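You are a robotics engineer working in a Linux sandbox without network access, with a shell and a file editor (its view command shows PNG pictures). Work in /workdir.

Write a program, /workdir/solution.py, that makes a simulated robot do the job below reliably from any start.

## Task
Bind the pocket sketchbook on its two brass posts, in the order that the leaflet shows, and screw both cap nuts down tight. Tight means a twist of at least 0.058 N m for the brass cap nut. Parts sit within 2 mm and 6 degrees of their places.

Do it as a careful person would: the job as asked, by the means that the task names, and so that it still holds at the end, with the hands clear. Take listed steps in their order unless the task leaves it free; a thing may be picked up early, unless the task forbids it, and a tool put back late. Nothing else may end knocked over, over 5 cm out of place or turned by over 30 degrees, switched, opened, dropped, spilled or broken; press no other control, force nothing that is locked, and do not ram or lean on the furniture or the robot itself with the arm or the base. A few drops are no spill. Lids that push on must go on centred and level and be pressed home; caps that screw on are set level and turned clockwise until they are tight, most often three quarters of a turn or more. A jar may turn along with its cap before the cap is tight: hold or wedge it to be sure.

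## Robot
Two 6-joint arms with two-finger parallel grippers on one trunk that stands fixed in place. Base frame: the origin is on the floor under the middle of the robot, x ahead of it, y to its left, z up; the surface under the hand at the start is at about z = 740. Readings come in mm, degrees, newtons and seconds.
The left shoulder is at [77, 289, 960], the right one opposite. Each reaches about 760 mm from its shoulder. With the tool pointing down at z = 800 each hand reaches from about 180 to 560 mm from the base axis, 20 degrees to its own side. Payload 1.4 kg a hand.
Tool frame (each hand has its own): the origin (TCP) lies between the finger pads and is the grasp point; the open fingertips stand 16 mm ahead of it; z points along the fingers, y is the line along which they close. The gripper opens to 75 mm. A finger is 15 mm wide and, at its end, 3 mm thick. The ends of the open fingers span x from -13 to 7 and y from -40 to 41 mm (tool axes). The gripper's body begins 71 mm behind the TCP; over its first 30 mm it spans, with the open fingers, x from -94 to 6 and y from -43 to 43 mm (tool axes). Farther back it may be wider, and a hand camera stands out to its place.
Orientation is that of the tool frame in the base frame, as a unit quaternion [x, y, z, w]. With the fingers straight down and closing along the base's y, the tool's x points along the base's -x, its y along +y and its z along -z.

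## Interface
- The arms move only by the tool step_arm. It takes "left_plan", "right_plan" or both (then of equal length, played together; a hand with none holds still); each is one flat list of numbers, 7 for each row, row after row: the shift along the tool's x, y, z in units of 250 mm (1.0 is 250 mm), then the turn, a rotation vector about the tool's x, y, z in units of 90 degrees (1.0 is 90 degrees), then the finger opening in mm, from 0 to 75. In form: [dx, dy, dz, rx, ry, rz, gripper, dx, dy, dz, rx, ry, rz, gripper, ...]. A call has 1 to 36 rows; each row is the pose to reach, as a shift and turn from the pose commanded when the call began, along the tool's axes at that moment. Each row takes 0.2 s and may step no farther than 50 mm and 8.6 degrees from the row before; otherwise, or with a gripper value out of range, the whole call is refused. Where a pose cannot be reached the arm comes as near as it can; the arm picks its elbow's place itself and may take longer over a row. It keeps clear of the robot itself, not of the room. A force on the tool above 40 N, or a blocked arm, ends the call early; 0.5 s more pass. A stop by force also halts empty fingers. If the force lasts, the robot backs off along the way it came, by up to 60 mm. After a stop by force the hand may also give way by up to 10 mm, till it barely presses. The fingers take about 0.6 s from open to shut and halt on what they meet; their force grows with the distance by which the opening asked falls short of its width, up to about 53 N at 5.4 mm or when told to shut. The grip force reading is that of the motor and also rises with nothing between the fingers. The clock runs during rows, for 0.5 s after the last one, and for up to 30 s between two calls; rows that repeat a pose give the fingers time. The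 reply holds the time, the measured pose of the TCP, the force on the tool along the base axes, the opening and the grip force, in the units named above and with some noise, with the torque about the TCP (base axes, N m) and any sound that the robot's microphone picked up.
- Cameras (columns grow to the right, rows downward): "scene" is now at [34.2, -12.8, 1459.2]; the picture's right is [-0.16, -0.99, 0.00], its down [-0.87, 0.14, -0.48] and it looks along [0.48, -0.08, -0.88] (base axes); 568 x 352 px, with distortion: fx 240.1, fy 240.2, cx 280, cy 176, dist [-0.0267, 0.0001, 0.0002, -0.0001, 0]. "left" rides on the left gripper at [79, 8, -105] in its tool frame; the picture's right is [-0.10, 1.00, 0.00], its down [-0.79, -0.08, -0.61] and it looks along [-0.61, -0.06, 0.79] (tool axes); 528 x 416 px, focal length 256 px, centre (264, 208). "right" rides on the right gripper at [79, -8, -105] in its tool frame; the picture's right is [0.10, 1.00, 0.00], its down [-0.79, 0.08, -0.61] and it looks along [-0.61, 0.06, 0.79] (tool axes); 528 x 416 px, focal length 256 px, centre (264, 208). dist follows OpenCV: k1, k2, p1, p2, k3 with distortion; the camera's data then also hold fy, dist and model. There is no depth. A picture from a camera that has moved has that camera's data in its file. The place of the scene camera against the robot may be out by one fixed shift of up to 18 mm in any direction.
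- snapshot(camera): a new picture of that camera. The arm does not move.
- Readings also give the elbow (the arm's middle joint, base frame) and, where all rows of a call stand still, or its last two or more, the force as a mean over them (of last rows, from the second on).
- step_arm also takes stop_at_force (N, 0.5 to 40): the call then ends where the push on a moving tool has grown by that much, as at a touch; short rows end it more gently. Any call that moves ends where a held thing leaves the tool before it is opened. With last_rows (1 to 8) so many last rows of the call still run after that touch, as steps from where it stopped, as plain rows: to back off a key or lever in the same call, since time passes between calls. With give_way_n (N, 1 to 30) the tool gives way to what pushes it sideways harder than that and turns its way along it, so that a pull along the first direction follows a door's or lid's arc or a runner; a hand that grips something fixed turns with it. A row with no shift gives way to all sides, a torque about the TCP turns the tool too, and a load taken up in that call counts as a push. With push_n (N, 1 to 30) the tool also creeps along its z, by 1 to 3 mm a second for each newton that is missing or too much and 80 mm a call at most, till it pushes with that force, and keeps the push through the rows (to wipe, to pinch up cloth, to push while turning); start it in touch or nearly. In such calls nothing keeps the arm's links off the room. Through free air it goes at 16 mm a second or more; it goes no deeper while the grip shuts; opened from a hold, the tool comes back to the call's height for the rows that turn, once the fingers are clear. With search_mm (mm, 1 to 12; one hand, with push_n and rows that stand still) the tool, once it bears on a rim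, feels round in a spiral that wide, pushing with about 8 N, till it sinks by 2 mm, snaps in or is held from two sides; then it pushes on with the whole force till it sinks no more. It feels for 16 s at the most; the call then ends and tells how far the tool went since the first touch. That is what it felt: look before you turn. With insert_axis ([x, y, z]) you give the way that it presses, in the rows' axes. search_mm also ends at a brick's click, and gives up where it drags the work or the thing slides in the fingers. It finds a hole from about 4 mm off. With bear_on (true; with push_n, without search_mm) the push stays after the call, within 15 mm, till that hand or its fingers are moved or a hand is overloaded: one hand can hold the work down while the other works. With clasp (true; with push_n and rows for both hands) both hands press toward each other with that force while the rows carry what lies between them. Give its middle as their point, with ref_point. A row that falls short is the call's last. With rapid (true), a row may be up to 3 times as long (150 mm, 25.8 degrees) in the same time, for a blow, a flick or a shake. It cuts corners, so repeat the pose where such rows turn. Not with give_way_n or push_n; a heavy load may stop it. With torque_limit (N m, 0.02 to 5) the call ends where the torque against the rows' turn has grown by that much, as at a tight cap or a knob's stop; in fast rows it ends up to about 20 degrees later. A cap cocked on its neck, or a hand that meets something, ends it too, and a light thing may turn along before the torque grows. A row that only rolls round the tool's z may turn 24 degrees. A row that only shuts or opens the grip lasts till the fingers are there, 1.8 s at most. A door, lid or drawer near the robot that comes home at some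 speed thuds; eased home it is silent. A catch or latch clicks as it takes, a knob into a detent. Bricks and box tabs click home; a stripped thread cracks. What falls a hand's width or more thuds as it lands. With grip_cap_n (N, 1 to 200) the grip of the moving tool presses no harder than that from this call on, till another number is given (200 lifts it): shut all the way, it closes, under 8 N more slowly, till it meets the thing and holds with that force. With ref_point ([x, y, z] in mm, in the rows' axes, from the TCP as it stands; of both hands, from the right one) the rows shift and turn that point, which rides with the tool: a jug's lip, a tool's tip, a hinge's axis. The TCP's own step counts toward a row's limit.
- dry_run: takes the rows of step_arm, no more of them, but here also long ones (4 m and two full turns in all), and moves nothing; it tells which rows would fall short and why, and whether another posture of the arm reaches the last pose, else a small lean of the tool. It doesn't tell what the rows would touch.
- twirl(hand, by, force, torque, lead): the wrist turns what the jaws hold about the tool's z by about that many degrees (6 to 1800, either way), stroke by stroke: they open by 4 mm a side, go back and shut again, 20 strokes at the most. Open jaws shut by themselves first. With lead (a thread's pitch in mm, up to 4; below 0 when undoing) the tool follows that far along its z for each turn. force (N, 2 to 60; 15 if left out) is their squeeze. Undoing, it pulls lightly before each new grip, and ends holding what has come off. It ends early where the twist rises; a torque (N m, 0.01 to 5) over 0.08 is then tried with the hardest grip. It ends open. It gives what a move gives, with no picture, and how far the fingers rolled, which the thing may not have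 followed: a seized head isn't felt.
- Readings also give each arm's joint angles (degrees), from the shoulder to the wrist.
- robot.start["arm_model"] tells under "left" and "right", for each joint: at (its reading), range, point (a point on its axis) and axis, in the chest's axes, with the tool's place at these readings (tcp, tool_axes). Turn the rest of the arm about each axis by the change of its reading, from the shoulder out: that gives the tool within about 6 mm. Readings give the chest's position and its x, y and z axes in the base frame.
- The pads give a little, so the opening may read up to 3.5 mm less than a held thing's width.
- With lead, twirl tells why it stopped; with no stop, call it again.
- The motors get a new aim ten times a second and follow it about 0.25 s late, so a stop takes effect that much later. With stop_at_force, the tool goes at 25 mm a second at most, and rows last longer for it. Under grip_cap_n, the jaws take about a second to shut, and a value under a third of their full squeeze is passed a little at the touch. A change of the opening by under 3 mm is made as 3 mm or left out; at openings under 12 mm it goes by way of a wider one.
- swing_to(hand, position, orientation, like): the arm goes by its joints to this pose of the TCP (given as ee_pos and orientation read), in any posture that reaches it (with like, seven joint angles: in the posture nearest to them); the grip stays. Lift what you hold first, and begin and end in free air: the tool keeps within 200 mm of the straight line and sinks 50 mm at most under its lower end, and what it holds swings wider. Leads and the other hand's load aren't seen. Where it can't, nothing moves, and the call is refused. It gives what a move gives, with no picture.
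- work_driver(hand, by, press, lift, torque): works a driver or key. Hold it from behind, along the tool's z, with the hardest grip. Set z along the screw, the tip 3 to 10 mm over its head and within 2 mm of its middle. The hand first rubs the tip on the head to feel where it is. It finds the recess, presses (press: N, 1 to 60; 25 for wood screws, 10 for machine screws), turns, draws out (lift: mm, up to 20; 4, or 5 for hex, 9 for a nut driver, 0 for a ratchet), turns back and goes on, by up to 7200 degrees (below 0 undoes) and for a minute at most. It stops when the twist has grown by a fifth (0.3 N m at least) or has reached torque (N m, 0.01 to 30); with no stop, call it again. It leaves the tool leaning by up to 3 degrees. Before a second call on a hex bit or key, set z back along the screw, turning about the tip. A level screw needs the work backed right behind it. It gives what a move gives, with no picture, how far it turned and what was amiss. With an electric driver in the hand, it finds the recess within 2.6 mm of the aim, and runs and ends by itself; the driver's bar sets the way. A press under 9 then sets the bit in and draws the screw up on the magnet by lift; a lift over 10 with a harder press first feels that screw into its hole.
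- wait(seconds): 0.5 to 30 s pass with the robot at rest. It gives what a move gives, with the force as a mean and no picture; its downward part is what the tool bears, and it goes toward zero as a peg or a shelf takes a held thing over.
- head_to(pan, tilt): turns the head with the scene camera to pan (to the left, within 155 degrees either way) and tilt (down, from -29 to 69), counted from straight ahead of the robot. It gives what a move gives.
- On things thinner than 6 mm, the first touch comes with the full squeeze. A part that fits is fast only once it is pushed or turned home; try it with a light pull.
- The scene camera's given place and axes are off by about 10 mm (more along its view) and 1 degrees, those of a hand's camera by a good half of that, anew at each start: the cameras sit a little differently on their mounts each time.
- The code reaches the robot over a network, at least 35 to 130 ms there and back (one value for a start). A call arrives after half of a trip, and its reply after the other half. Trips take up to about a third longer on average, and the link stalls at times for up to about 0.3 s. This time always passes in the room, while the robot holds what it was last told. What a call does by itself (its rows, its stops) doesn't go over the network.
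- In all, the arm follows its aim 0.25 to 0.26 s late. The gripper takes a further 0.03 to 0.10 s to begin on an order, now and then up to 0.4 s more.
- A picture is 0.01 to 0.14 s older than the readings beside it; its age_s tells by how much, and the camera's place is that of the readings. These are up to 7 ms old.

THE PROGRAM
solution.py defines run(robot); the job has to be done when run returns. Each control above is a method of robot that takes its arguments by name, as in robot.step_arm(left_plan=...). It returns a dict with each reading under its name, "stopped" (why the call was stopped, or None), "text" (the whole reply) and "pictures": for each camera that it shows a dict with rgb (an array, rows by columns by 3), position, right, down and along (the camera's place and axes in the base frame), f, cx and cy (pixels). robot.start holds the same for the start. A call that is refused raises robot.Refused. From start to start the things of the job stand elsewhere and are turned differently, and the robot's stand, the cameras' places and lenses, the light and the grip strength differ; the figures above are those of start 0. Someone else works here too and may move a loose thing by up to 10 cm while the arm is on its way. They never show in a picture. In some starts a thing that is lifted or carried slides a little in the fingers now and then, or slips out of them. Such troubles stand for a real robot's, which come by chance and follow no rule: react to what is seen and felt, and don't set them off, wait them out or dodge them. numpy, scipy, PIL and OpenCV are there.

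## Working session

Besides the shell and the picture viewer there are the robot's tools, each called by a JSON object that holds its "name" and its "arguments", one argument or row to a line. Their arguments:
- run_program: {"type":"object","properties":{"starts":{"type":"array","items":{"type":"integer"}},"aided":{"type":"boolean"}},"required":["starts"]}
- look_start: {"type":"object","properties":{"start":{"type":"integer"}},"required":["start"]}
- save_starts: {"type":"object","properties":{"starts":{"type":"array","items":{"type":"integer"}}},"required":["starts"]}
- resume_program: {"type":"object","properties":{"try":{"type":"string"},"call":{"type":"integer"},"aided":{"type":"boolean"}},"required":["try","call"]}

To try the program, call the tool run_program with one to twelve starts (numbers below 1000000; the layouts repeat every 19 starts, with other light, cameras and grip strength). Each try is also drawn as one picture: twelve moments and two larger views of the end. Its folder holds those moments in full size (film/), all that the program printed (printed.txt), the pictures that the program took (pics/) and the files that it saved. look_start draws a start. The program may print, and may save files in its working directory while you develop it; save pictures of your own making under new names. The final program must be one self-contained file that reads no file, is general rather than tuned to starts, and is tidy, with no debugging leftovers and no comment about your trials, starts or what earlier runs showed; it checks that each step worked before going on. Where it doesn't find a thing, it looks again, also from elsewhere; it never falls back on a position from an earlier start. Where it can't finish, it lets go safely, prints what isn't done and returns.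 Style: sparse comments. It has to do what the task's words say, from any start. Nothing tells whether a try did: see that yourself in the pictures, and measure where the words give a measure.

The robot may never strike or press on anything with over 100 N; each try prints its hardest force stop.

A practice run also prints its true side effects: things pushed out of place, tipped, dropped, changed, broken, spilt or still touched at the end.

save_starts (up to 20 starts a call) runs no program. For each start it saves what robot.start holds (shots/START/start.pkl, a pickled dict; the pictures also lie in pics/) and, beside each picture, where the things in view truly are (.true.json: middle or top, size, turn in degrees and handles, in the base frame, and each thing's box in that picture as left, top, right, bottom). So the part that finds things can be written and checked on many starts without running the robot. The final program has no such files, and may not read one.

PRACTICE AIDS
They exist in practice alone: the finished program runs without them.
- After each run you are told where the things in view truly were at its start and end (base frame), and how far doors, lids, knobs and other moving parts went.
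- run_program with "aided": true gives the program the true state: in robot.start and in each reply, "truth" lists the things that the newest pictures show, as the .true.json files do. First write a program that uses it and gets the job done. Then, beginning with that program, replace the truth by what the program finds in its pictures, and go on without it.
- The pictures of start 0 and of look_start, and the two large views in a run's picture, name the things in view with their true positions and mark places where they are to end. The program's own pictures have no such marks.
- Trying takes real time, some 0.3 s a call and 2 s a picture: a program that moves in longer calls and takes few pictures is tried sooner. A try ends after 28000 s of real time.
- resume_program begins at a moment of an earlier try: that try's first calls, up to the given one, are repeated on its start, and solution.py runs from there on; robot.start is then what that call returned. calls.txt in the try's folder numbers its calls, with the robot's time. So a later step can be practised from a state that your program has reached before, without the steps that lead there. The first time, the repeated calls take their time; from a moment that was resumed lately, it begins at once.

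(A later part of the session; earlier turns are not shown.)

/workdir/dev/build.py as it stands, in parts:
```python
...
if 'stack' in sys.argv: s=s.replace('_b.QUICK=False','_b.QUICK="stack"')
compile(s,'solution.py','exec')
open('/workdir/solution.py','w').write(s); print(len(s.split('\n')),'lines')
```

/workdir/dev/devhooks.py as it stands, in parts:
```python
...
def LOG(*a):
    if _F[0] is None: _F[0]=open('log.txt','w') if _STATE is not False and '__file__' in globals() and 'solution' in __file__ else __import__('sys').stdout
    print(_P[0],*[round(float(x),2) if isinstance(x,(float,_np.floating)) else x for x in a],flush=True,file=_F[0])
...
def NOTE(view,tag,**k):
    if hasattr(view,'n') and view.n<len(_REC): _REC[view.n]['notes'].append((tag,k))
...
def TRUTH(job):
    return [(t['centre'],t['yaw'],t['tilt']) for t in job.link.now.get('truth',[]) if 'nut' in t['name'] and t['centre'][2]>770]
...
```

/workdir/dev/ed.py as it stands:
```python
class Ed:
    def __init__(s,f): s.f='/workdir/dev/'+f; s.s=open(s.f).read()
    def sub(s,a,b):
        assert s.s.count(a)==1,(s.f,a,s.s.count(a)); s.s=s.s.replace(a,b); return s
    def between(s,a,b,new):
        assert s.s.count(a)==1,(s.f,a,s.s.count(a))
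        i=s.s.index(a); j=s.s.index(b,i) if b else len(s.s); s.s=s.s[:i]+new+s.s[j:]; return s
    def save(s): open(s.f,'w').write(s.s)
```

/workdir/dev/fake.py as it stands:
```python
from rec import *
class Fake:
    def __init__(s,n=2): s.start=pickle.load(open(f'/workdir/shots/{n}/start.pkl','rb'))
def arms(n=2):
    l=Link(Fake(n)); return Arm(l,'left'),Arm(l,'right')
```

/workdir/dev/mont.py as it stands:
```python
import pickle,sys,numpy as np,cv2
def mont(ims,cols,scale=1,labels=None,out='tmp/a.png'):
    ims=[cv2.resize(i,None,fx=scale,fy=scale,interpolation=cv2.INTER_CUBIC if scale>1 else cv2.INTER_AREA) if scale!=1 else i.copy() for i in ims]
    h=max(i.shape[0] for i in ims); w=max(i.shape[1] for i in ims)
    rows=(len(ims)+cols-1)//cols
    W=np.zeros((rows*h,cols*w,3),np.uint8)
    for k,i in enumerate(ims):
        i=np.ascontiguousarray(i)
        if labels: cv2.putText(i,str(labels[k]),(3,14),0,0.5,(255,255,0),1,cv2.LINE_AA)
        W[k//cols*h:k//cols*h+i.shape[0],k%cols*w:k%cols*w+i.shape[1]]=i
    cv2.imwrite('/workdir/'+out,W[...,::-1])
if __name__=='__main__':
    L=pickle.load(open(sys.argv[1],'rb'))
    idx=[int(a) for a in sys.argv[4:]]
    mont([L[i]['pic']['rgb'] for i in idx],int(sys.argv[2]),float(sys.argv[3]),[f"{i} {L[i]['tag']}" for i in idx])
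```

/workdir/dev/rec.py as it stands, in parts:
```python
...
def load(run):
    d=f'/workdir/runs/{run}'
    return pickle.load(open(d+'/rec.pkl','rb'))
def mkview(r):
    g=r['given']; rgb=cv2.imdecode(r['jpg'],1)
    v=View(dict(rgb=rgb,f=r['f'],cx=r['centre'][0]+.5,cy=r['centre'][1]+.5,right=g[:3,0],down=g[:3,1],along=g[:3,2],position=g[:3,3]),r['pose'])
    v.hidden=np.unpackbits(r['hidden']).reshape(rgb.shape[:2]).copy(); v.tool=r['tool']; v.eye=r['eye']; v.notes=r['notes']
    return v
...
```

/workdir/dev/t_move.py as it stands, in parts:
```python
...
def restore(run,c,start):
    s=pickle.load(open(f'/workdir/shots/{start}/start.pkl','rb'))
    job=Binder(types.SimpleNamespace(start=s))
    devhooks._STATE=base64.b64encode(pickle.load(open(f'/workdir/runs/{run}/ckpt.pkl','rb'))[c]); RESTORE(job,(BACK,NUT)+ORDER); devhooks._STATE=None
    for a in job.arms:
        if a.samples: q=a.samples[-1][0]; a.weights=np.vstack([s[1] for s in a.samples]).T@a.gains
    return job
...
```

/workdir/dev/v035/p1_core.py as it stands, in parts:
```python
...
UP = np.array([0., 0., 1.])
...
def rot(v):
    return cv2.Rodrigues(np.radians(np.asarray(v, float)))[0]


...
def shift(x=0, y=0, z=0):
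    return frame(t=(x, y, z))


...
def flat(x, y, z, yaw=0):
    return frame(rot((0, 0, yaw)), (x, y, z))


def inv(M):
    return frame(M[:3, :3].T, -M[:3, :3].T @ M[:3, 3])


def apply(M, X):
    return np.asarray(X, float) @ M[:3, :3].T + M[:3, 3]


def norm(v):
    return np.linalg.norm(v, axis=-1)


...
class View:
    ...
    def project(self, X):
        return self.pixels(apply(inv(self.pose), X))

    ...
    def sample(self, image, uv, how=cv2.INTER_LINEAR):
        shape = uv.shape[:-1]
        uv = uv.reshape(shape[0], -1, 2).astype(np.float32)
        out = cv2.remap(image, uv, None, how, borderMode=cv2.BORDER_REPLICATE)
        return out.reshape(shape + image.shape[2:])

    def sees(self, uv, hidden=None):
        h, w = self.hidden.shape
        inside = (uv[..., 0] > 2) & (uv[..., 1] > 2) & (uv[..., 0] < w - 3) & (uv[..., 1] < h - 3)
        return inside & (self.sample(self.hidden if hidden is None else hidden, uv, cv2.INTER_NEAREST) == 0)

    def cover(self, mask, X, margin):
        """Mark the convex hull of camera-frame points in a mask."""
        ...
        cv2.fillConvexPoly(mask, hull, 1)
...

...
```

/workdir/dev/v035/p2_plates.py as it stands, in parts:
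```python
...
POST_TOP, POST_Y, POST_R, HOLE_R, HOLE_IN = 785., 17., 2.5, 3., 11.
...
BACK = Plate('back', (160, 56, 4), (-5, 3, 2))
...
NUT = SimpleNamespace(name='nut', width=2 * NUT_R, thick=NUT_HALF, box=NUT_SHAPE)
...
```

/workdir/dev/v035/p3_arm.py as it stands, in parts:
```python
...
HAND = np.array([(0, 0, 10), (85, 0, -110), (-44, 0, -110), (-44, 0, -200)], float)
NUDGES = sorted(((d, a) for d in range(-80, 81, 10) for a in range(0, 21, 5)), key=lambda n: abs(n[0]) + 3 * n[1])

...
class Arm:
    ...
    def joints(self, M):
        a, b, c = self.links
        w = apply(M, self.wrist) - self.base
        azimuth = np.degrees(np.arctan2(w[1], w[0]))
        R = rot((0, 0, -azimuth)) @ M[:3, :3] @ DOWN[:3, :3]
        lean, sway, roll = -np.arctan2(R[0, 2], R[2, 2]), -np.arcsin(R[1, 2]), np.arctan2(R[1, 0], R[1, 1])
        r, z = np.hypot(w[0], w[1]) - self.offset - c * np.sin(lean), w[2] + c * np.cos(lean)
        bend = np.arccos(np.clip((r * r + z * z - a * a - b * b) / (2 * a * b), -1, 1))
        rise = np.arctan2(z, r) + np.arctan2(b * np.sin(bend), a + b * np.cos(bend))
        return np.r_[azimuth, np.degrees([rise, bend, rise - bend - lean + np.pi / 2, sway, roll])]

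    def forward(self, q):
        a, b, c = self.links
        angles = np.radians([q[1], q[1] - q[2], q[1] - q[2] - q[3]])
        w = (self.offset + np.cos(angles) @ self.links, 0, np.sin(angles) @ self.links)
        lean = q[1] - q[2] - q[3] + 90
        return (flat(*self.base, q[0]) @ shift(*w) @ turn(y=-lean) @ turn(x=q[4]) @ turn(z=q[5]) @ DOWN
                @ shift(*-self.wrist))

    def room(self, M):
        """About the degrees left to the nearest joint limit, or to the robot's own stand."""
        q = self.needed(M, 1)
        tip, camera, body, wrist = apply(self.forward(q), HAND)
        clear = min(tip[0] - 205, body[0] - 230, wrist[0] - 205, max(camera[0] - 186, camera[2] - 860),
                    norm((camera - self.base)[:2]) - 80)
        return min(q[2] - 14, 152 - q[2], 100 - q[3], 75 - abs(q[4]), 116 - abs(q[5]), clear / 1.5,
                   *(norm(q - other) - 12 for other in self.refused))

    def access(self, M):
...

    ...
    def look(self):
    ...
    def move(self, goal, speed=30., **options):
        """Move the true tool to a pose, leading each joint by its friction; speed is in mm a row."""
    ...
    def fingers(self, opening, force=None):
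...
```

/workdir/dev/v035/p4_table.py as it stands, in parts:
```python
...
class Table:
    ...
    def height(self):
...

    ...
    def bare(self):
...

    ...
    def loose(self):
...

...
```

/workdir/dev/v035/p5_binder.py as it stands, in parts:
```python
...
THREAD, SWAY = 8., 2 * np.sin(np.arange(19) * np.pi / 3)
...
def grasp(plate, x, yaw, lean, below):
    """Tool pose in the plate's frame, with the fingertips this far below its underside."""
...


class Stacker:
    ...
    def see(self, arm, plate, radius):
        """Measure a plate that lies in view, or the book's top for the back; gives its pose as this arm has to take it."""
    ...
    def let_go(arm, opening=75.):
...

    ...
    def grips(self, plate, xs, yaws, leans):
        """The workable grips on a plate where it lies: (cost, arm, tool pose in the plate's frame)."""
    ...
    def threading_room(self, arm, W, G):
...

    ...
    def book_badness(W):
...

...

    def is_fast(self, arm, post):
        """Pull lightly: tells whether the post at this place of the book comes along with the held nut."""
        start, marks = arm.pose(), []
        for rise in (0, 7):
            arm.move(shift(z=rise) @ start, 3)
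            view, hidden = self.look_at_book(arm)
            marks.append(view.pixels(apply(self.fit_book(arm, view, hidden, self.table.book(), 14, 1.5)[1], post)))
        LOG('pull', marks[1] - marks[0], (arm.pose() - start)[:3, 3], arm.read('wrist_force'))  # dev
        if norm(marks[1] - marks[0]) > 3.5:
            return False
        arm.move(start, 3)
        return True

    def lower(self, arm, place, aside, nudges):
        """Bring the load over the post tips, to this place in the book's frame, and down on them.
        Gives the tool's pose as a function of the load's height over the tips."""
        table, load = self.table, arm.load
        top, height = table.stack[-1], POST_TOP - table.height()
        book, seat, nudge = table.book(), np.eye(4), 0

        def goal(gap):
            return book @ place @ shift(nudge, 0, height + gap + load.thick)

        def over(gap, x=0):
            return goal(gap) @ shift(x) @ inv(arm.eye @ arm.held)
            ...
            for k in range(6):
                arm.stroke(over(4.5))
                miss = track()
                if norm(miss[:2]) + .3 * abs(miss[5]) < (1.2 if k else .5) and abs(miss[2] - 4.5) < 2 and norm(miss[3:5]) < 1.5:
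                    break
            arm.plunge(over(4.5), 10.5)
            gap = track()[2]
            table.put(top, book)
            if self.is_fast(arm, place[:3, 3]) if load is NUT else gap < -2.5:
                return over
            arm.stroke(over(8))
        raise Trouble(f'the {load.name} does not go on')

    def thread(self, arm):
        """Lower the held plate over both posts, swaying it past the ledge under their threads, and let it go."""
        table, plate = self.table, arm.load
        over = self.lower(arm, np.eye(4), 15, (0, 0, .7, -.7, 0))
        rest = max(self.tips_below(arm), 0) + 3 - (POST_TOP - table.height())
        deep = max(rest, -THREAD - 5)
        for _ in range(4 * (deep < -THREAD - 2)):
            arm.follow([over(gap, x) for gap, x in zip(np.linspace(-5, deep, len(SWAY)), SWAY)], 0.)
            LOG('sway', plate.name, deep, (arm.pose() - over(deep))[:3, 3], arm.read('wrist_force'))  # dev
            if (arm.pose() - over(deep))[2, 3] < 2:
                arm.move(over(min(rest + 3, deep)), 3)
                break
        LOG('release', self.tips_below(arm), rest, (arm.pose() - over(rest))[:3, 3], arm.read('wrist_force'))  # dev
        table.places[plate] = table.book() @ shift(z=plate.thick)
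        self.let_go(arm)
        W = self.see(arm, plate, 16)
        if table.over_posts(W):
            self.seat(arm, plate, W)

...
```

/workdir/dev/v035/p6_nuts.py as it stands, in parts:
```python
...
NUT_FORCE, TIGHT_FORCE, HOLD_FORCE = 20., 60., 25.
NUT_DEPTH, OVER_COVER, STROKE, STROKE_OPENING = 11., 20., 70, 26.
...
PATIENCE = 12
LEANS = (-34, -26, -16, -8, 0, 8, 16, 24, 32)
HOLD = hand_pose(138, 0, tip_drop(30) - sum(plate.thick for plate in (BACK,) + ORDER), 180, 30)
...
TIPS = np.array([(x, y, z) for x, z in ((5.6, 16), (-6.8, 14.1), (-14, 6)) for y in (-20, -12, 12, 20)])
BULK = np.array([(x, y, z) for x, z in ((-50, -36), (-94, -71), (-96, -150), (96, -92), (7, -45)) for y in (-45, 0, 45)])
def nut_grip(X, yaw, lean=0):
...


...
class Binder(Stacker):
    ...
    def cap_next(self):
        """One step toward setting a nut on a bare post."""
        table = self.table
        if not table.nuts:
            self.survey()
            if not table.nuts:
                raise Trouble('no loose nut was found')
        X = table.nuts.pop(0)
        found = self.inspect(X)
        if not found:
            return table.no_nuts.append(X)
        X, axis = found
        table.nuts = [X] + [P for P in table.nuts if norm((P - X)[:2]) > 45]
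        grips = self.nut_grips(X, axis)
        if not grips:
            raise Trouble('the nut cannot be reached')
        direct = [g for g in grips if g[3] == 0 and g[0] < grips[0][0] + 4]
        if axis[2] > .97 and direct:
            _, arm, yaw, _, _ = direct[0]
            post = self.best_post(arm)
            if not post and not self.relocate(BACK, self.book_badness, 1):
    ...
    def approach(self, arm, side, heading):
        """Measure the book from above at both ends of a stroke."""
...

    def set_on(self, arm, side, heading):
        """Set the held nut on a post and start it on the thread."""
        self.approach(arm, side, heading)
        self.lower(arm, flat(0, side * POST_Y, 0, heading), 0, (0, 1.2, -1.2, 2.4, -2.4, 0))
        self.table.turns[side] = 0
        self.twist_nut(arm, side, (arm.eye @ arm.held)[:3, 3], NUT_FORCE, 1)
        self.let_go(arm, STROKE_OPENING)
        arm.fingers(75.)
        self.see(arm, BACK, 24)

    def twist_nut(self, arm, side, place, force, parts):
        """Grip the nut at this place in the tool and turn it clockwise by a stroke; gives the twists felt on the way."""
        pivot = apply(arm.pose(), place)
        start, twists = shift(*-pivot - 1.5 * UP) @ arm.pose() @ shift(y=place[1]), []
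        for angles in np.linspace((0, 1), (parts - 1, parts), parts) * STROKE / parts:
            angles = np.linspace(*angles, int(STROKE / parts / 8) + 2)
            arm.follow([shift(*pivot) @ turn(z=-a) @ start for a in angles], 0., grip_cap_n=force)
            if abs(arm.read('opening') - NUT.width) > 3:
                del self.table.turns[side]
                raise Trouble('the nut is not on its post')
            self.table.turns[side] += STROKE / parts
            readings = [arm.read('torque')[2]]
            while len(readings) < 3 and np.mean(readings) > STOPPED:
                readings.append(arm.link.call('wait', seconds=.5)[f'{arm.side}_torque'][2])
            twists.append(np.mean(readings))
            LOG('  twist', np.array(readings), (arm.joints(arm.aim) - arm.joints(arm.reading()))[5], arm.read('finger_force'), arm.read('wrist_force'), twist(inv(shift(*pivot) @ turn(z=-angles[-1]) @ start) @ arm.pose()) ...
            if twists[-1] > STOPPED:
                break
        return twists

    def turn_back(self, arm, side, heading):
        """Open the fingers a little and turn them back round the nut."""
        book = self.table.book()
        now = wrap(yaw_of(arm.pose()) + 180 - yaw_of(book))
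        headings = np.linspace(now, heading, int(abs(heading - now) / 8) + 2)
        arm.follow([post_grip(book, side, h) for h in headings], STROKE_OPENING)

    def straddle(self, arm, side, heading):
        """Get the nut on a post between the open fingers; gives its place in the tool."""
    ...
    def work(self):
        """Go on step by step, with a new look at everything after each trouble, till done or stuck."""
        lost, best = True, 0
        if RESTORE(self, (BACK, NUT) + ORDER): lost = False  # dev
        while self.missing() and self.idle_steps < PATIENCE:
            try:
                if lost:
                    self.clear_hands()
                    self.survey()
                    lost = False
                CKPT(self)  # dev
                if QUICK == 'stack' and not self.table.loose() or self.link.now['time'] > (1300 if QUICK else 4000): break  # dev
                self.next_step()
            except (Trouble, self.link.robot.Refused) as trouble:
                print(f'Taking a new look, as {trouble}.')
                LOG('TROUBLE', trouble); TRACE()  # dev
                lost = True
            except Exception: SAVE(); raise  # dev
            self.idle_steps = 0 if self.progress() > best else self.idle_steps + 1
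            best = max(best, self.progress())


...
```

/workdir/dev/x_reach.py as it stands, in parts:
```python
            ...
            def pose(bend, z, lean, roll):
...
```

```bash
cd /workdir; cat > dev/t_pull.py <<'EOF'
import sys; sys.path.insert(0,'/workdir/dev')
from rec import *
import re
from multiprocessing import Pool
def one(run):
    L=[l for l in open(f'/workdir/runs/{run}/log.txt') if ' pull ' in l]
    if not L: return ''
    R=load(run); out=[]
    for l in L:
        n=int(l.split()[0][1:])
        a,b=mkview(R[n-1]),mkview(R[n])
        M=[k for t,k in a.notes if t=='book'][-1]['M']; H=[k for t,k in a.notes if t=='held'][-1]['M']
        hidden=a.cover(a.hidden.copy(),apply(H,NUT.box),3)
        book=a.pose@M; nut=(a.pose@H)[:3,3]
        side=np.sign(apply(inv(book),nut)[1])
        P=apply(book,[(x,y,0) for x in np.arange(-12,35) for y in np.arange(-29,30)])
        P=P[norm((P-nut)[:,:2])<35]
        uv,moved=a.project(P),b.project(P)
        ok=a.sees(uv,hidden)&a.sees(moved,hidden)
        blur=lambda v:cv2.GaussianBlur(v.rgb,(0,0),1.2)
        ref=a.sample(blur(a),uv[ok])
        e=[norm(b.sample(blur(b),uv[ok]+t*(moved-uv)[ok])-ref).mean() for t in np.arange(-.25,1.3,.25)]
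        out.append('%s p%d n=%d rise %.1f px %.1f  %s  best %.2f'%(run,n,ok.sum(),(b.pose-a.pose)[2,3],norm(moved-uv)[ok].mean(),np.round(e,1),np.arange(-.25,1.3,.25)[np.argmin(e)]))
    return '\n'.join(out)
if __name__=='__main__':
    runs=sorted(os.path.basename(d) for d in glob.glob('/workdir/runs/03[45]_*'))
    for s in Pool(4).imap(one,runs):
        if s: print(s)
EOF
python3 dev/t_pull.py; nproc; free -g
```

```text
034_start0 p104 n=991 rise 2.1 px 0.8  [4.9 4.1 3.9 4.4 5.3 6.4 7.5]  best 0.25
034_start0 p121 n=958 rise 1.5 px 1.4  [22.5 22.6 22.8 23.3 24.4 25.7 27.5]  best -0.25
034_start1 p99 n=943 rise 1.1 px 1.3  [11.  10.7 10.5 10.6 11.  11.8 12.9]  best 0.25
034_start1 p119 n=1441 rise 1.9 px 1.6  [14.  13.4 13.3 13.2 13.3 13.3 13.5]  best 0.50
034_start10 p127 n=1087 rise 2.3 px 4.8  [11.5  6.2  7.8 12.5 17.6 22.4 26.7]  best 0.00
034_start12 p115 n=973 rise 1.7 px 0.5  [8.8 8.5 8.3 8.1 8.  8.  8. ]  best 1.25
034_start12 p132 n=914 rise 0.3 px 2.4  [ 7.4  3.5  5.3  9.6 14.3 18.8 23. ]  best 0.00
034_start3 p91 n=898 rise 1.7 px 0.7  [12.9 12.6 12.4 12.2 12.  11.8 11.7]  best 1.25
034_start3 p107 n=953 rise 2.3 px 2.3  [ 6.8  3.7  4.9  8.4 12.3 16.1 19.7]  best 0.00
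034_start4 p98 n=908 rise 1.3 px 1.9  [ 8.4  7.2  6.7  7.7  9.5 11.9 14.5]  best 0.25
034_start4 p116 n=1011 rise 2.6 px 1.2  [8.6 7.3 6.6 6.7 7.3 8.1 9.2]  best 0.25
034_start5 p187 n=991 rise 2.8 px 4.8  [11.   4.5  9.6 16.9 23.9 30.2 36.1]  best 0.00
034_start5 p204 n=857 rise 1.2 px 1.5  [ 9.2  8.6  8.4  8.6  9.1  9.8 10.7]  best 0.25
034_start6 p133 n=1009 rise 1.7 px 1.5  [13.5 12.2 11.5 11.5 12.4 13.9 15.5]  best 0.50
034_start6 p158 n=1011 rise 1.2 px 2.3  [17.7 15.8 15.4 15.3 15.6 16.2 17.2]  best 0.50
034_start7 p96 n=954 rise 3.4 px 3.7  [18.8 18.1 18.  20.1 22.9 26.1 29.2]  best 0.25
034_start7 p117 n=1121 rise 1.8 px 2.0  [ 6.4  6.4  7.5  8.9 10.4 11.9 13.5]  best -0.25
034_start8 p126 n=872 rise 1.5 px 1.1  [3.1 2.5 2.8 3.8 5.2 6.6 8.1]  best 0.00
034_start8 p148 n=943 rise 1.8 px 1.4  [ 4.   3.5  5.7  8.3 10.9 13.4 15.7]  best 0.00
034_start9 p116 n=956 rise 2.4 px 0.5  [25.9 25.8 25.8 25.7 25.7 25.8 25.8]  best 0.75
034_start9 p134 n=1073 rise 1.5 px 0.8  [12.9 12.1 11.3 10.9 10.7 10.7 10.7]  best 1.00
035_start10 p121 n=1072 rise 0.9 px 0.4  [11.7 11.9 12.1 12.3 12.5 12.7 12.9]  best -0.25
035_start10 p142 n=999 rise 2.6 px 2.2  [10.   9.1  9.4 11.6 14.4 17.4 20.2]  best 0.00
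035_start11 p100 n=757 rise 1.9 px 3.5  [13.7 11.5 10.9 11.5 13.5 16.4 19.9]  best 0.25
035_start11 p120 n=969 rise 2.8 px 2.3  [ 8.1  5.3  6.6 10.  13.9 17.8 21.1]  best 0.00
035_start13 p108 n=765 rise 3.2 px 3.8  [14.  10.6 10.6 14.8 21.1 27.6 33.5]  best 0.25
035_start14 p104 n=970 rise 1.8 px 2.5  [ 9.   8.2  9.  12.  15.4 18.7 22. ]  best 0.00
035_start14 p122 n=896 rise 1.6 px 1.5  [ 5.2  4.2  4.4  5.5  7.2  9.3 11.5]  best 0.00
035_start15 p101 n=913 rise 2.4 px 3.0  [28.2 26.1 23.7 21.3 18.9 16.6 15.5]  best 1.25
035_start15 p119 n=1098 rise 1.9 px 1.6  [ 6.2  5.4  5.8  6.8  8.1  9.5 11.1]  best 0.00
035_start16 p114 n=881 rise 3.0 px 3.8  [11.1  6.6  6.5 12.8 20.6 28.1 35.3]  best 0.25
035_start16 p135 n=1078 rise 3.7 px 3.8  [ 9.9  3.6  6.6 13.6 20.6 26.9 32.6]  best 0.00
035_start17 p100 n=907 rise 4.8 px 3.4  [11.4  9.   9.3 11.2 14.2 17.8 21.4]  best 0.00
035_start17 p117 n=1014 rise 2.4 px 2.3  [15.5 15.3 16.3 18.4 21.1 24.1 27.1]  best 0.00
035_start18 p107 n=1055 rise 1.4 px 1.7  [13.2 12.  11.4 12.  13.4 15.1 17. ]  best 0.25
035_start18 p124 n=994 rise 2.9 px 3.1  [22.2 21.2 20.9 20.7 20.5 20.9 21.6]  best 0.75
035_start19 p108 n=906 rise 5.1 px 6.0  [24.9 22.1 18.8 14.8 10.1  6.1 12.2]  best 1.00
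035_start19 p114 n=1083 rise 3.4 px 2.0  [15.9 14.2 12.5 10.9  9.5  8.7  9.1]  best 1.00
035_start19 p131 n=893 rise 5.1 px 4.3  [17.1 14.3 11.2  8.1  5.7  5.6  8.4]  best 1.00
035_start19 p136 n=874 rise 2.8 px 2.2  [9.1 8.1 7.3 6.8 6.9 7.5 8.3]  best 0.50
035_start19 p179 n=1487 rise 2.8 px 1.5  [ 5.   4.4  5.3  7.   8.9 10.8 12.6]  best 0.00
035_start2 p91 n=981 rise 2.2 px 1.4  [10.5  9.6  9.   9.5 11.  12.9 15. ]  best 0.25
035_start2 p108 n=1049 rise 2.4 px 1.1  [4.8 4.6 5.  5.9 7.1 8.4 9.7]  best 0.00
035_start5 p101 n=956 rise 2.6 px 1.6  [ 9.1  7.9  7.9  8.7 10.1 12.  14.1]  best 0.00
035_start5 p119 n=926 rise 2.7 px 2.1  [ 9.7  8.7  9.3 11.3 14.1 17.1 20.2]  best 0.00
035_start8 p112 n=821 rise 2.6 px 1.7  [ 8.2  7.1  7.3  8.5 10.3 12.6 15. ]  best 0.00
035_start8 p131 n=955 rise 1.4 px 1.1  [ 8.6  8.5  8.7  9.1  9.9 10.9 12.2]  best 0.00
2
               total        used        free      shared  buff/cache   available
Mem:               3           0           1           0           1           3
Swap:              0           0           0
```

```bash
cd /workdir; cat dev/t_move.py | head -40; cat dev/x_reach.py; python3 - <<'EOF'
import json,glob
import numpy as np
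for n in range(19):
    fs=sorted(glob.glob(f'/workdir/shots/{n}/pics/*.true.json'))
    T={}
    for f in fs:
        d=json.load(open(f))
        for t in (d if isinstance(d,list) else d.get('things',d)):
            T[t['name']]=t
    nuts=[t for k,t in T.items() if 'nut' in k]
    s=''
    for t in nuts:
        c=np.array(t['centre']); r=min(np.hypot(c[0]-60,c[1]-y) for y in(300,-300)); s+=' %s r=%d'%(c.round(),r)
    print(n,s)
print(T.keys())
EOF
```

```text
from fake import *
import time,types,base64
def restore(run,c,start):
    s=pickle.load(open(f'/workdir/shots/{start}/start.pkl','rb'))
    job=Binder(types.SimpleNamespace(start=s))
    devhooks._STATE=base64.b64encode(pickle.load(open(f'/workdir/runs/{run}/ckpt.pkl','rb'))[c]); RESTORE(job,(BACK,NUT)+ORDER); devhooks._STATE=None
    for a in job.arms:
        if a.samples: q=a.samples[-1][0]; a.weights=np.vstack([s[1] for s in a.samples]).T@a.gains
    return job
if __name__=='__main__':
    job=restore('033_start12',229,12); rng=np.random.default_rng(0)
    for a in job.arms:
        P=[]
        t=time.time();n=0
        while len(P)<60:
            M=hand_pose(rng.uniform(200,620),rng.uniform(-480,480),rng.choice([828,828,900,940]),rng.uniform(-180,180),rng.uniform(-30,30)); n+=1
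            if a.room(M)>0: P.append(M)
        print('room ms',(time.time()-t)/n*1e3)
        worst=[]
        for A,B in zip(P,P[1:]):
            a.reading=lambda: a.corrected(A,-1); out=[]; a.step=lambda rows,**k: out.extend(rows)
            a.move(B); R=[a.aim]+out
            d=np.array([twist(inv(x)@y) for x,y in zip(R,R[1:])])
            low=min(apply(M,HAND)[0,0] for M in R), min(apply(M,HAND)[2,0] for M in R), min(apply(M,HAND)[3,0] for M in R)
            worst.append((norm(d[:,:3]).max(),norm(d[:,3:]).max(),min(M[2,3] for M in R)-min(R[0][2,3],R[-1][2,3]),len(R),*low,max(a.joints(M)[3] for M in R)))
        W=np.array(worst); print(W.max(0),W.min(0),W.mean(0))
def run(robot):
    b = Binder(robot)
    for arm in b.arms:
        b.park(b.other(arm))
        for az in (-15 * -arm.sign,):
            def pose(bend, z, lean, roll):
                best = min(((abs(arm.joints(M)[2] - bend), r) for r in range(380, 680) for M in [hand_pose(*(arm.base + rot((0, 0, az)) @ (r, 0, 0))[:2], z, az + roll, lean)]))
                return hand_pose(*(arm.base + rot((0, 0, az)) @ (best[1], 0, 0))[:2], z, az + roll, lean), best[1]
            for bend in (50, 40, 34, 28, 24, 20, 16):
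                out = []
                for z, lean, roll, speed in ((830, 10, 0, 30), (900, 10, 0, 30), (830, 10, 40, 30), (810, 10, 0, 8), (835, 10, 0, 8)):
                    M, r = pose(bend, z, lean, roll)
                    ok = arm.move(M, speed)
                    out.append('%s r%d b%.0f F%.0f' % ('ok' if ok else 'STOP' if b.link.now['stopped'] else 'short', r, arm.joints(arm.reading())[2], norm(np.array(arm.read('wrist_force')))))
                LOG(arm.side, bend, ' | '.join(out))
            arm.move(pose(50, 900, 10, 0)[0])
0  [ 372. -216.  752.] r=323
1  [ 403. -242.  746.] r=347
2  [ 352. -369.  752.] r=300
3  [ 245. -250.  752.] r=191
4  [ 318. -376.  752.] r=268
5  [ 271. -242.  752.] r=218
6  [ 414. -149.  749.] r=384
7  [ 296. -283.  752.] r=236
8  [ 534. -474.  746.] r=504
9  [ 305. -387.  746.] r=259
10  [ 256. -357.  752.] r=204
11  [ 499. -448.  746.] r=463
12  [ 522. -176.  746.] r=478
13  [ 571. -438.  746.] r=529
14  [ 352. -120.  746.] r=343
15  [ 552. -232.  746.] r=496
16  [ 529. -222.  746.] r=475
17  [ 331. -283.  752.] r=271
18  [ 314. -440.  752.] r=290
dict_keys(['sketchbook back', 'black page block', 'orange divider', 'kraft page block', 'pink divider', 'white page block', 'painted cover', 'brass cap nut', 'cover board', 'pages board', 'binding leaflet'])
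```

```bash
cd /workdir; python3 - <<'EOF'
import sys; sys.path.insert(0,'dev')
from ed import Ed
e=Ed('p3_arm.py')
e.sub("min(q[2] - 14, 152 - q[2]","min(1.3 * (q[2] - 27), 152 - q[2]")
e.save()
EOF
cat > dev/t_far.py <<'EOF'
from t_move import *
job=restore('035_start19',350,19); a=job.arms[1]
for lean in (0,8,16,24,32,40,46):
    out=[]
    for f in (lambda X,y: a.access(nut_grip(X,y,lean))>2, lambda X,y:a.room(nut_grip(X,y,lean)@shift(z=-50))>0, lambda X,y:a.room(shift(z=25)@nut_grip(X,y,lean))>0):
        rs=[r for r in range(380,720,2) for X in [a.base*(1,1,0)+rot((0,0,-20))@(r,0,0)+746*UP] if f(X,-20)]
        out.append(max(rs))
    G=nut_grip((0,0,6),0,lean)
    print(lean,out,'bulk',apply(G,BULK)[:,2].min().round(1),'tips',apply(G,TIPS)[:,2].min().round(1), a.joints(nut_grip(a.base*(1,1,0)+rot((0,0,-20))@(out[0],0,0)+746*UP,-20,lean)).round())
EOF
cd dev; python3 t_far.py
```

```text
Traceback (most recent call last):
  File "/workdir/dev/t_far.py", line 2, in <module>
    job=restore('035_start19',350,19); a=job.arms[1]
  File "/workdir/dev/t_move.py", line 4, in restore
    s=pickle.load(open(f'/workdir/shots/{start}/start.pkl','rb'))
                  ~~~~^^^^^^^^^^^^^^^^^^^^^^^^^^^^^^^^^^^^^^^^^^
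FileNotFoundError: [Errno 2] No such file or directory: '/workdir/shots/19/start.pkl'
```

```bash
cd /workdir/dev; sed -i "s#shots/{start}/#shots/{start%19}/#" t_move.py; python3 t_far.py
```

```text
0 [482, 480, 484] bulk 53.0 tips 1.0 [-20.  15.  21.  83.   0.   0.]
8 [520, 522, 520] bulk 59.5 tips 0.3 [-20.  13.  17.  78.   0.   0.]
16 [556, 566, 556] bulk 57.9 tips -0.3 [-20.  13.  17.  70.   0.   0.]
24 [592, 608, 592] bulk 54.3 tips -0.8 [-20.  12.  16.  61.   0.   0.]
32 [626, 650, 626] bulk 42.5 tips -1.2 [-20.  11.  17.  52.   0.   0.]
40 [658, 690, 660] bulk 23.2 tips -1.4 [-20.   9.  17.  42.   0.   0.]
46 [680, 718, 682] bulk 8.5 tips -1.5 [-20.   8.  18.  34.   0.   0.]
```

```bash
cd /workdir; python3 - <<'EOF'
import sys; sys.path.insert(0,'dev')
from ed import Ed
e=Ed('p3_arm.py')
e.sub("for a in range(0, 21, 5))","for a in range(0, 31, 5))")
e.save()
e=Ed('p6_nuts.py')
e.sub("16, 24, 32)","16, 24, 32, 40)")
e.save()
EOF
cat > dev/t_far2.py <<'EOF'
from t_move import *
import re
for d in sorted(glob.glob('/workdir/runs/03[45]_*')):
    run=os.path.basename(d); st=int(run.split('start')[1])
    ck=pickle.load(open(d+'/ckpt.pkl','rb')); out=[]; last=None
    for c in sorted(ck):
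        job=restore(run,c,st); t=job.table
        if not t.loose() or job.book_badness(t.places[BACK])>6: continue
        p=t.loose()[0]; W=t.places[p]
        g=[g for g in job.grips(p,(30,),(0,),(12,19,26)) if job.threading_room(g[1],W,g[2])>4]
        best=max([a.access(W@grasp(p,30,0,l,3.5)) for a in job.arms for l in (12,19,26)])
        r=min(norm((W[:3,3]-a.base)[:2]) for a in job.arms)
        out.append('%s:%d(%.0f,r%.0f)'%(p.name[:3],len(g),best,r))
    print(run,*out)
EOF
cd dev; python3 t_far2.py
```

```text
034_start0 bla:3(55,r377) ora:3(55,r364) kra:3(56,r364) pin:3(57,r359) whi:0(-35,r498) whi:5(36,r459) pai:3(58,r382)
034_start1 bla:3(62,r394) ora:3(58,r377) kra:3(55,r358) pin:3(55,r362) whi:0(-35,r487) whi:5(41,r404) pai:3(62,r420)
034_start10 bla:3(34,r266) ora:3(44,r284) kra:3(46,r292) pin:3(32,r258) whi:0(-35,r407) whi:3(39,r339) pai:3(49,r302)
034_start12 bla:3(60,r450) ora:3(65,r430) kra:3(67,r438) pin:3(58,r452) pin:3(59,r451) whi:0(-35,r586) whi:0(-35,r600) whi:3(31,r384) pai:3(66,r441)
034_start13 bla:3(60,r419) bla:6(45,r406) bla:6(57,r371) bla:5(57,r370) bla:4(59,r371) bla:6(58,r378) bla:6(56,r376) bla:4(59,r363) bla:6(57,r378) bla:5(56,r369)
034_start3 bla:3(31,r287) ora:3(40,r279) kra:3(43,r288) pin:3(29,r261) whi:0(-35,r399) whi:3(41,r359) pai:3(45,r295)
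034_start4 bla:3(50,r308) ora:3(52,r322) kra:3(49,r312) pin:3(47,r302) whi:0(-35,r452) whi:3(28,r251) pai:3(55,r353)
034_start5 bla:3(34,r268) bla:6(48,r405) bla:6(45,r353) bla:5(50,r348) bla:5(57,r360) ora:3(35,r264) kra:3(35,r281) pin:3(28,r249) whi:0(-35,r397) whi:3(30,r341) pai:3(38,r276)
034_start6 bla:3(61,r412) bla:3(62,r393) ora:3(58,r378) kra:3(58,r380) pin:3(61,r407) pin:3(60,r401) whi:0(-9,r538) whi:0(-35,r550) whi:3(24,r342) pai:3(57,r389)
034_start7 bla:3(54,r312) ora:3(44,r294) kra:3(50,r316) pin:3(51,r299) whi:0(-35,r445) whi:3(40,r341) pai:3(43,r290)
034_start8 bla:3(63,r414) ora:3(59,r393) kra:3(58,r401) pin:3(61,r403) whi:0(-35,r548) whi:3(22,r340) pai:3(59,r397)
034_start9 bla:3(47,r304) ora:3(52,r318) kra:3(53,r348) pin:3(48,r310) whi:0(-35,r470) whi:3(22,r318) pai:3(50,r310)
035_start10 bla:3(35,r267) ora:3(44,r285) kra:3(46,r293) pin:3(31,r258) whi:0(-35,r407) whi:3(24,r267) whi:0(-35,r409) whi:3(30,r343) pai:3(49,r302)
035_start11 bla:3(54,r375) ora:3(58,r350) kra:3(57,r363) pin:3(56,r360) whi:0(-35,r500) whi:3(22,r296) pai:3(55,r378)
035_start13 bla:3(61,r418) ora:3(59,r399) kra:3(61,r388) pin:3(59,r403) whi:0(-35,r550) whi:3(22,r338) pai:3(65,r422)
035_start14 bla:3(48,r305) ora:3(42,r294) kra:3(48,r318) pin:3(47,r305) whi:0(-35,r454) whi:3(32,r356) pai:3(42,r295)
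035_start15 bla:3(62,r449) ora:3(59,r407) kra:3(59,r406) pin:3(61,r419) whi:0(-35,r538) whi:3(45,r386) whi:2(8,r455) pai:3(65,r429)
035_start16 bla:3(63,r442) ora:3(62,r430) kra:3(62,r418) kra:3(63,r412) pin:3(62,r409) whi:0(-35,r529) whi:3(44,r390) pai:3(61,r472)
035_start17 bla:3(54,r340) ora:3(50,r335) kra:3(48,r324) pin:3(46,r306) whi:0(-35,r432) whi:3(47,r389) pai:5(57,r377)
035_start18 bla:3(56,r354) ora:3(50,r308) kra:3(47,r297) pin:3(47,r323) whi:0(-35,r449) whi:3(46,r366) pai:6(51,r336)
035_start19 bla:3(55,r379) ora:3(55,r364) kra:3(56,r364) pin:3(57,r359) whi:0(-35,r496) whi:5(38,r447) pai:3(58,r383) pai:0(-35,r509) pai:3(58,r383)
035_start2 bla:3(56,r359) ora:3(57,r349) kra:3(57,r348) pin:3(57,r358) whi:0(-35,r506) whi:3(26,r312) pai:3(56,r372)
035_start5 bla:3(31,r262) ora:3(35,r266) kra:3(35,r281) pin:3(30,r250) whi:0(-35,r397) whi:3(35,r369) whi:3(42,r304) pai:3(38,r278)
035_start8 bla:3(63,r406) ora:3(61,r391) kra:3(60,r405) pin:3(61,r403) whi:0(-35,r558) whi:3(24,r346) pai:3(60,r390)
```

```bash
cd /workdir; for r in runs/034_* runs/035_*; do echo -n "$(basename $r): "; grep -A3 ' pull ' $r/log.txt | grep -A2 ' twist ' | grep ' book ' | sed 's/  */ /g; s/ \]/]/; s/.* \([^ ]*\)\]$/\1/' | tr '\n' ' '; echo; done | paste - - - ; python3 - <<'EOF'
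import sys; sys.path.insert(0,'dev')
from ed import Ed
e=Ed('p5_binder.py')
e.between("    def is_fast(self, arm, post):","        table, load = self.table, arm.load",'''    def lowerings(self, arm, place, aside, nudges):
        """Bring the load over the post tips, to this place in the book's frame, and down on them, again and again.
        Yields the load's height over the tips, and the tool's pose as a function of that height."""
''')
e.sub('''            if self.is_fast(arm, place[:3, 3]) if load is NUT else gap < -2.5:
                return over
''','''            yield gap, over
''')
e.sub('''        over = self.lower(arm, np.eye(4), 15, (0, 0, .7, -.7, 0))
''','''        over = next(over for gap, over in self.lowerings(arm, np.eye(4), 15, (0, 0, .7, -.7, 0)) if gap < -2.5)
''')
e.sub('''        for _ in range(4 * (deep < -THREAD - 2)):
''','''        for _ in range(4 if deep < -THREAD - 2 else 0):
''')
e.save()
e=Ed('p6_nuts.py')
e.between("    def set_on(self, arm, side, heading):","    def twist_nut(",'''    def set_on(self, arm, side, heading):
        """Set the held nut on a post and start it on the thread."""
        table = self.table
        self.approach(arm, side, heading)
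        nudges = (0, -1.2, 1.2, 0, -2.4, 2.4)
        if QUICK == 'miss': nudges = (3.5 * side,) + nudges  # dev
        for _ in self.lowerings(arm, flat(0, side * POST_Y, 0, heading), 0, nudges):
            arm.load, table.turns[side] = None, 0
            self.twist_nut(arm, side, (arm.eye @ arm.held)[:3, 3], NUT_FORCE, 1)
            if self.is_fast(arm, side):
                break
            arm.load = NUT
            del table.turns[side]
        self.let_go(arm, STROKE_OPENING)
        arm.fingers(75.)
        self.see(arm, BACK, 24)

    def is_fast(self, arm, side):
        """Pull lightly: tells whether the cover round a post comes along with the nut in the fingers."""
        before, start = arm.look(), arm.pose()
        arm.move(shift(z=12) @ start, 3)
        after = arm.look()
        hidden = before.cover(before.hidden, apply(arm.held, NUT.box), 3)
        X = apply(self.table.book(), [(x, side * y, 0) for x in range(-12, 25) for y in range(-6, 30)])
        along, behind = before.project(X), after.project(X)
        seen = before.sees(along, hidden) & before.sees(behind, hidden)
        first, second = (cv2.GaussianBlur(view.rgb, (0, 0), 1.2) for view in (before, after))
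        lags = np.linspace(-.2, 1.2, 15)
        misfit = [norm(after.sample(second, along + lag * (behind - along)) - before.sample(first, along))[seen].sum()
                  for lag in lags]
        NOTE(before, 'pull', M=inv(before.pose), rows=X[seen][::5], X=X, held=arm.held)  # dev
        LOG('pull', lags[np.argmin(misfit)], seen.sum(), norm(behind - along).mean(), (arm.pose() - start)[:3, 3], (np.array(misfit) / seen.sum()).round().astype(int), TRUTH(self))  # dev
        if lags[np.argmin(misfit)] > .65:
            return False
        arm.move(start, 3)
        return True

''')
e.sub('''        if not found:
            return table.no_nuts.append(X)
''','''        if not found:
            table.no_nuts.append(X)
            return
''')
e.sub("if QUICK == 'stack' and","if QUICK == 'miss' and not self.table.bare() or QUICK == 'stack' and")
e.save()
e=Ed('build.py')
e.sub("compile(s,","if 'miss' in sys.argv: s=s.replace('_b.QUICK=False','_b.QUICK=\"miss\"')\ncompile(s,")
e.save()
e=Ed('p3_arm.py')
e.sub('''        a, b, c = self.links
        angles = np.radians([q[1]''','''        angles = np.radians([q[1]''')
e.save()
EOF
python3 dev/build.py miss
```

```text
034_start0: -0.45 -0.64 	034_start1: 0.22 0.42 	034_start10: 0.18 
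034_start12: 0.01 -0.35 	034_start13: 	034_start3: 1.32 0.18 
034_start4: -0.67 -0.14 	034_start5: -0.63 0.55 	034_start6: -0.24 -0.46 
034_start7: -1.71 0.06 	034_start8: -0.02 -0.11 	034_start9: -0.75 -0.56 
035_start10: -1. -0.69 	035_start11: 0.64 -1.11 	035_start13: -0.09 
035_start14: -0.02 0.18 	035_start15: -0.58 -0.65 	035_start16: 1.09 -1.76 
035_start17: 0.26 0.47 	035_start18: -1.49 -0.9 	035_start19: 0.33 -0.72 -0.26 
035_start2: -0.69 -0.35 	035_start5: -0.36 0.09 	035_start8: -0.97 -0.06 
1963 lines
```

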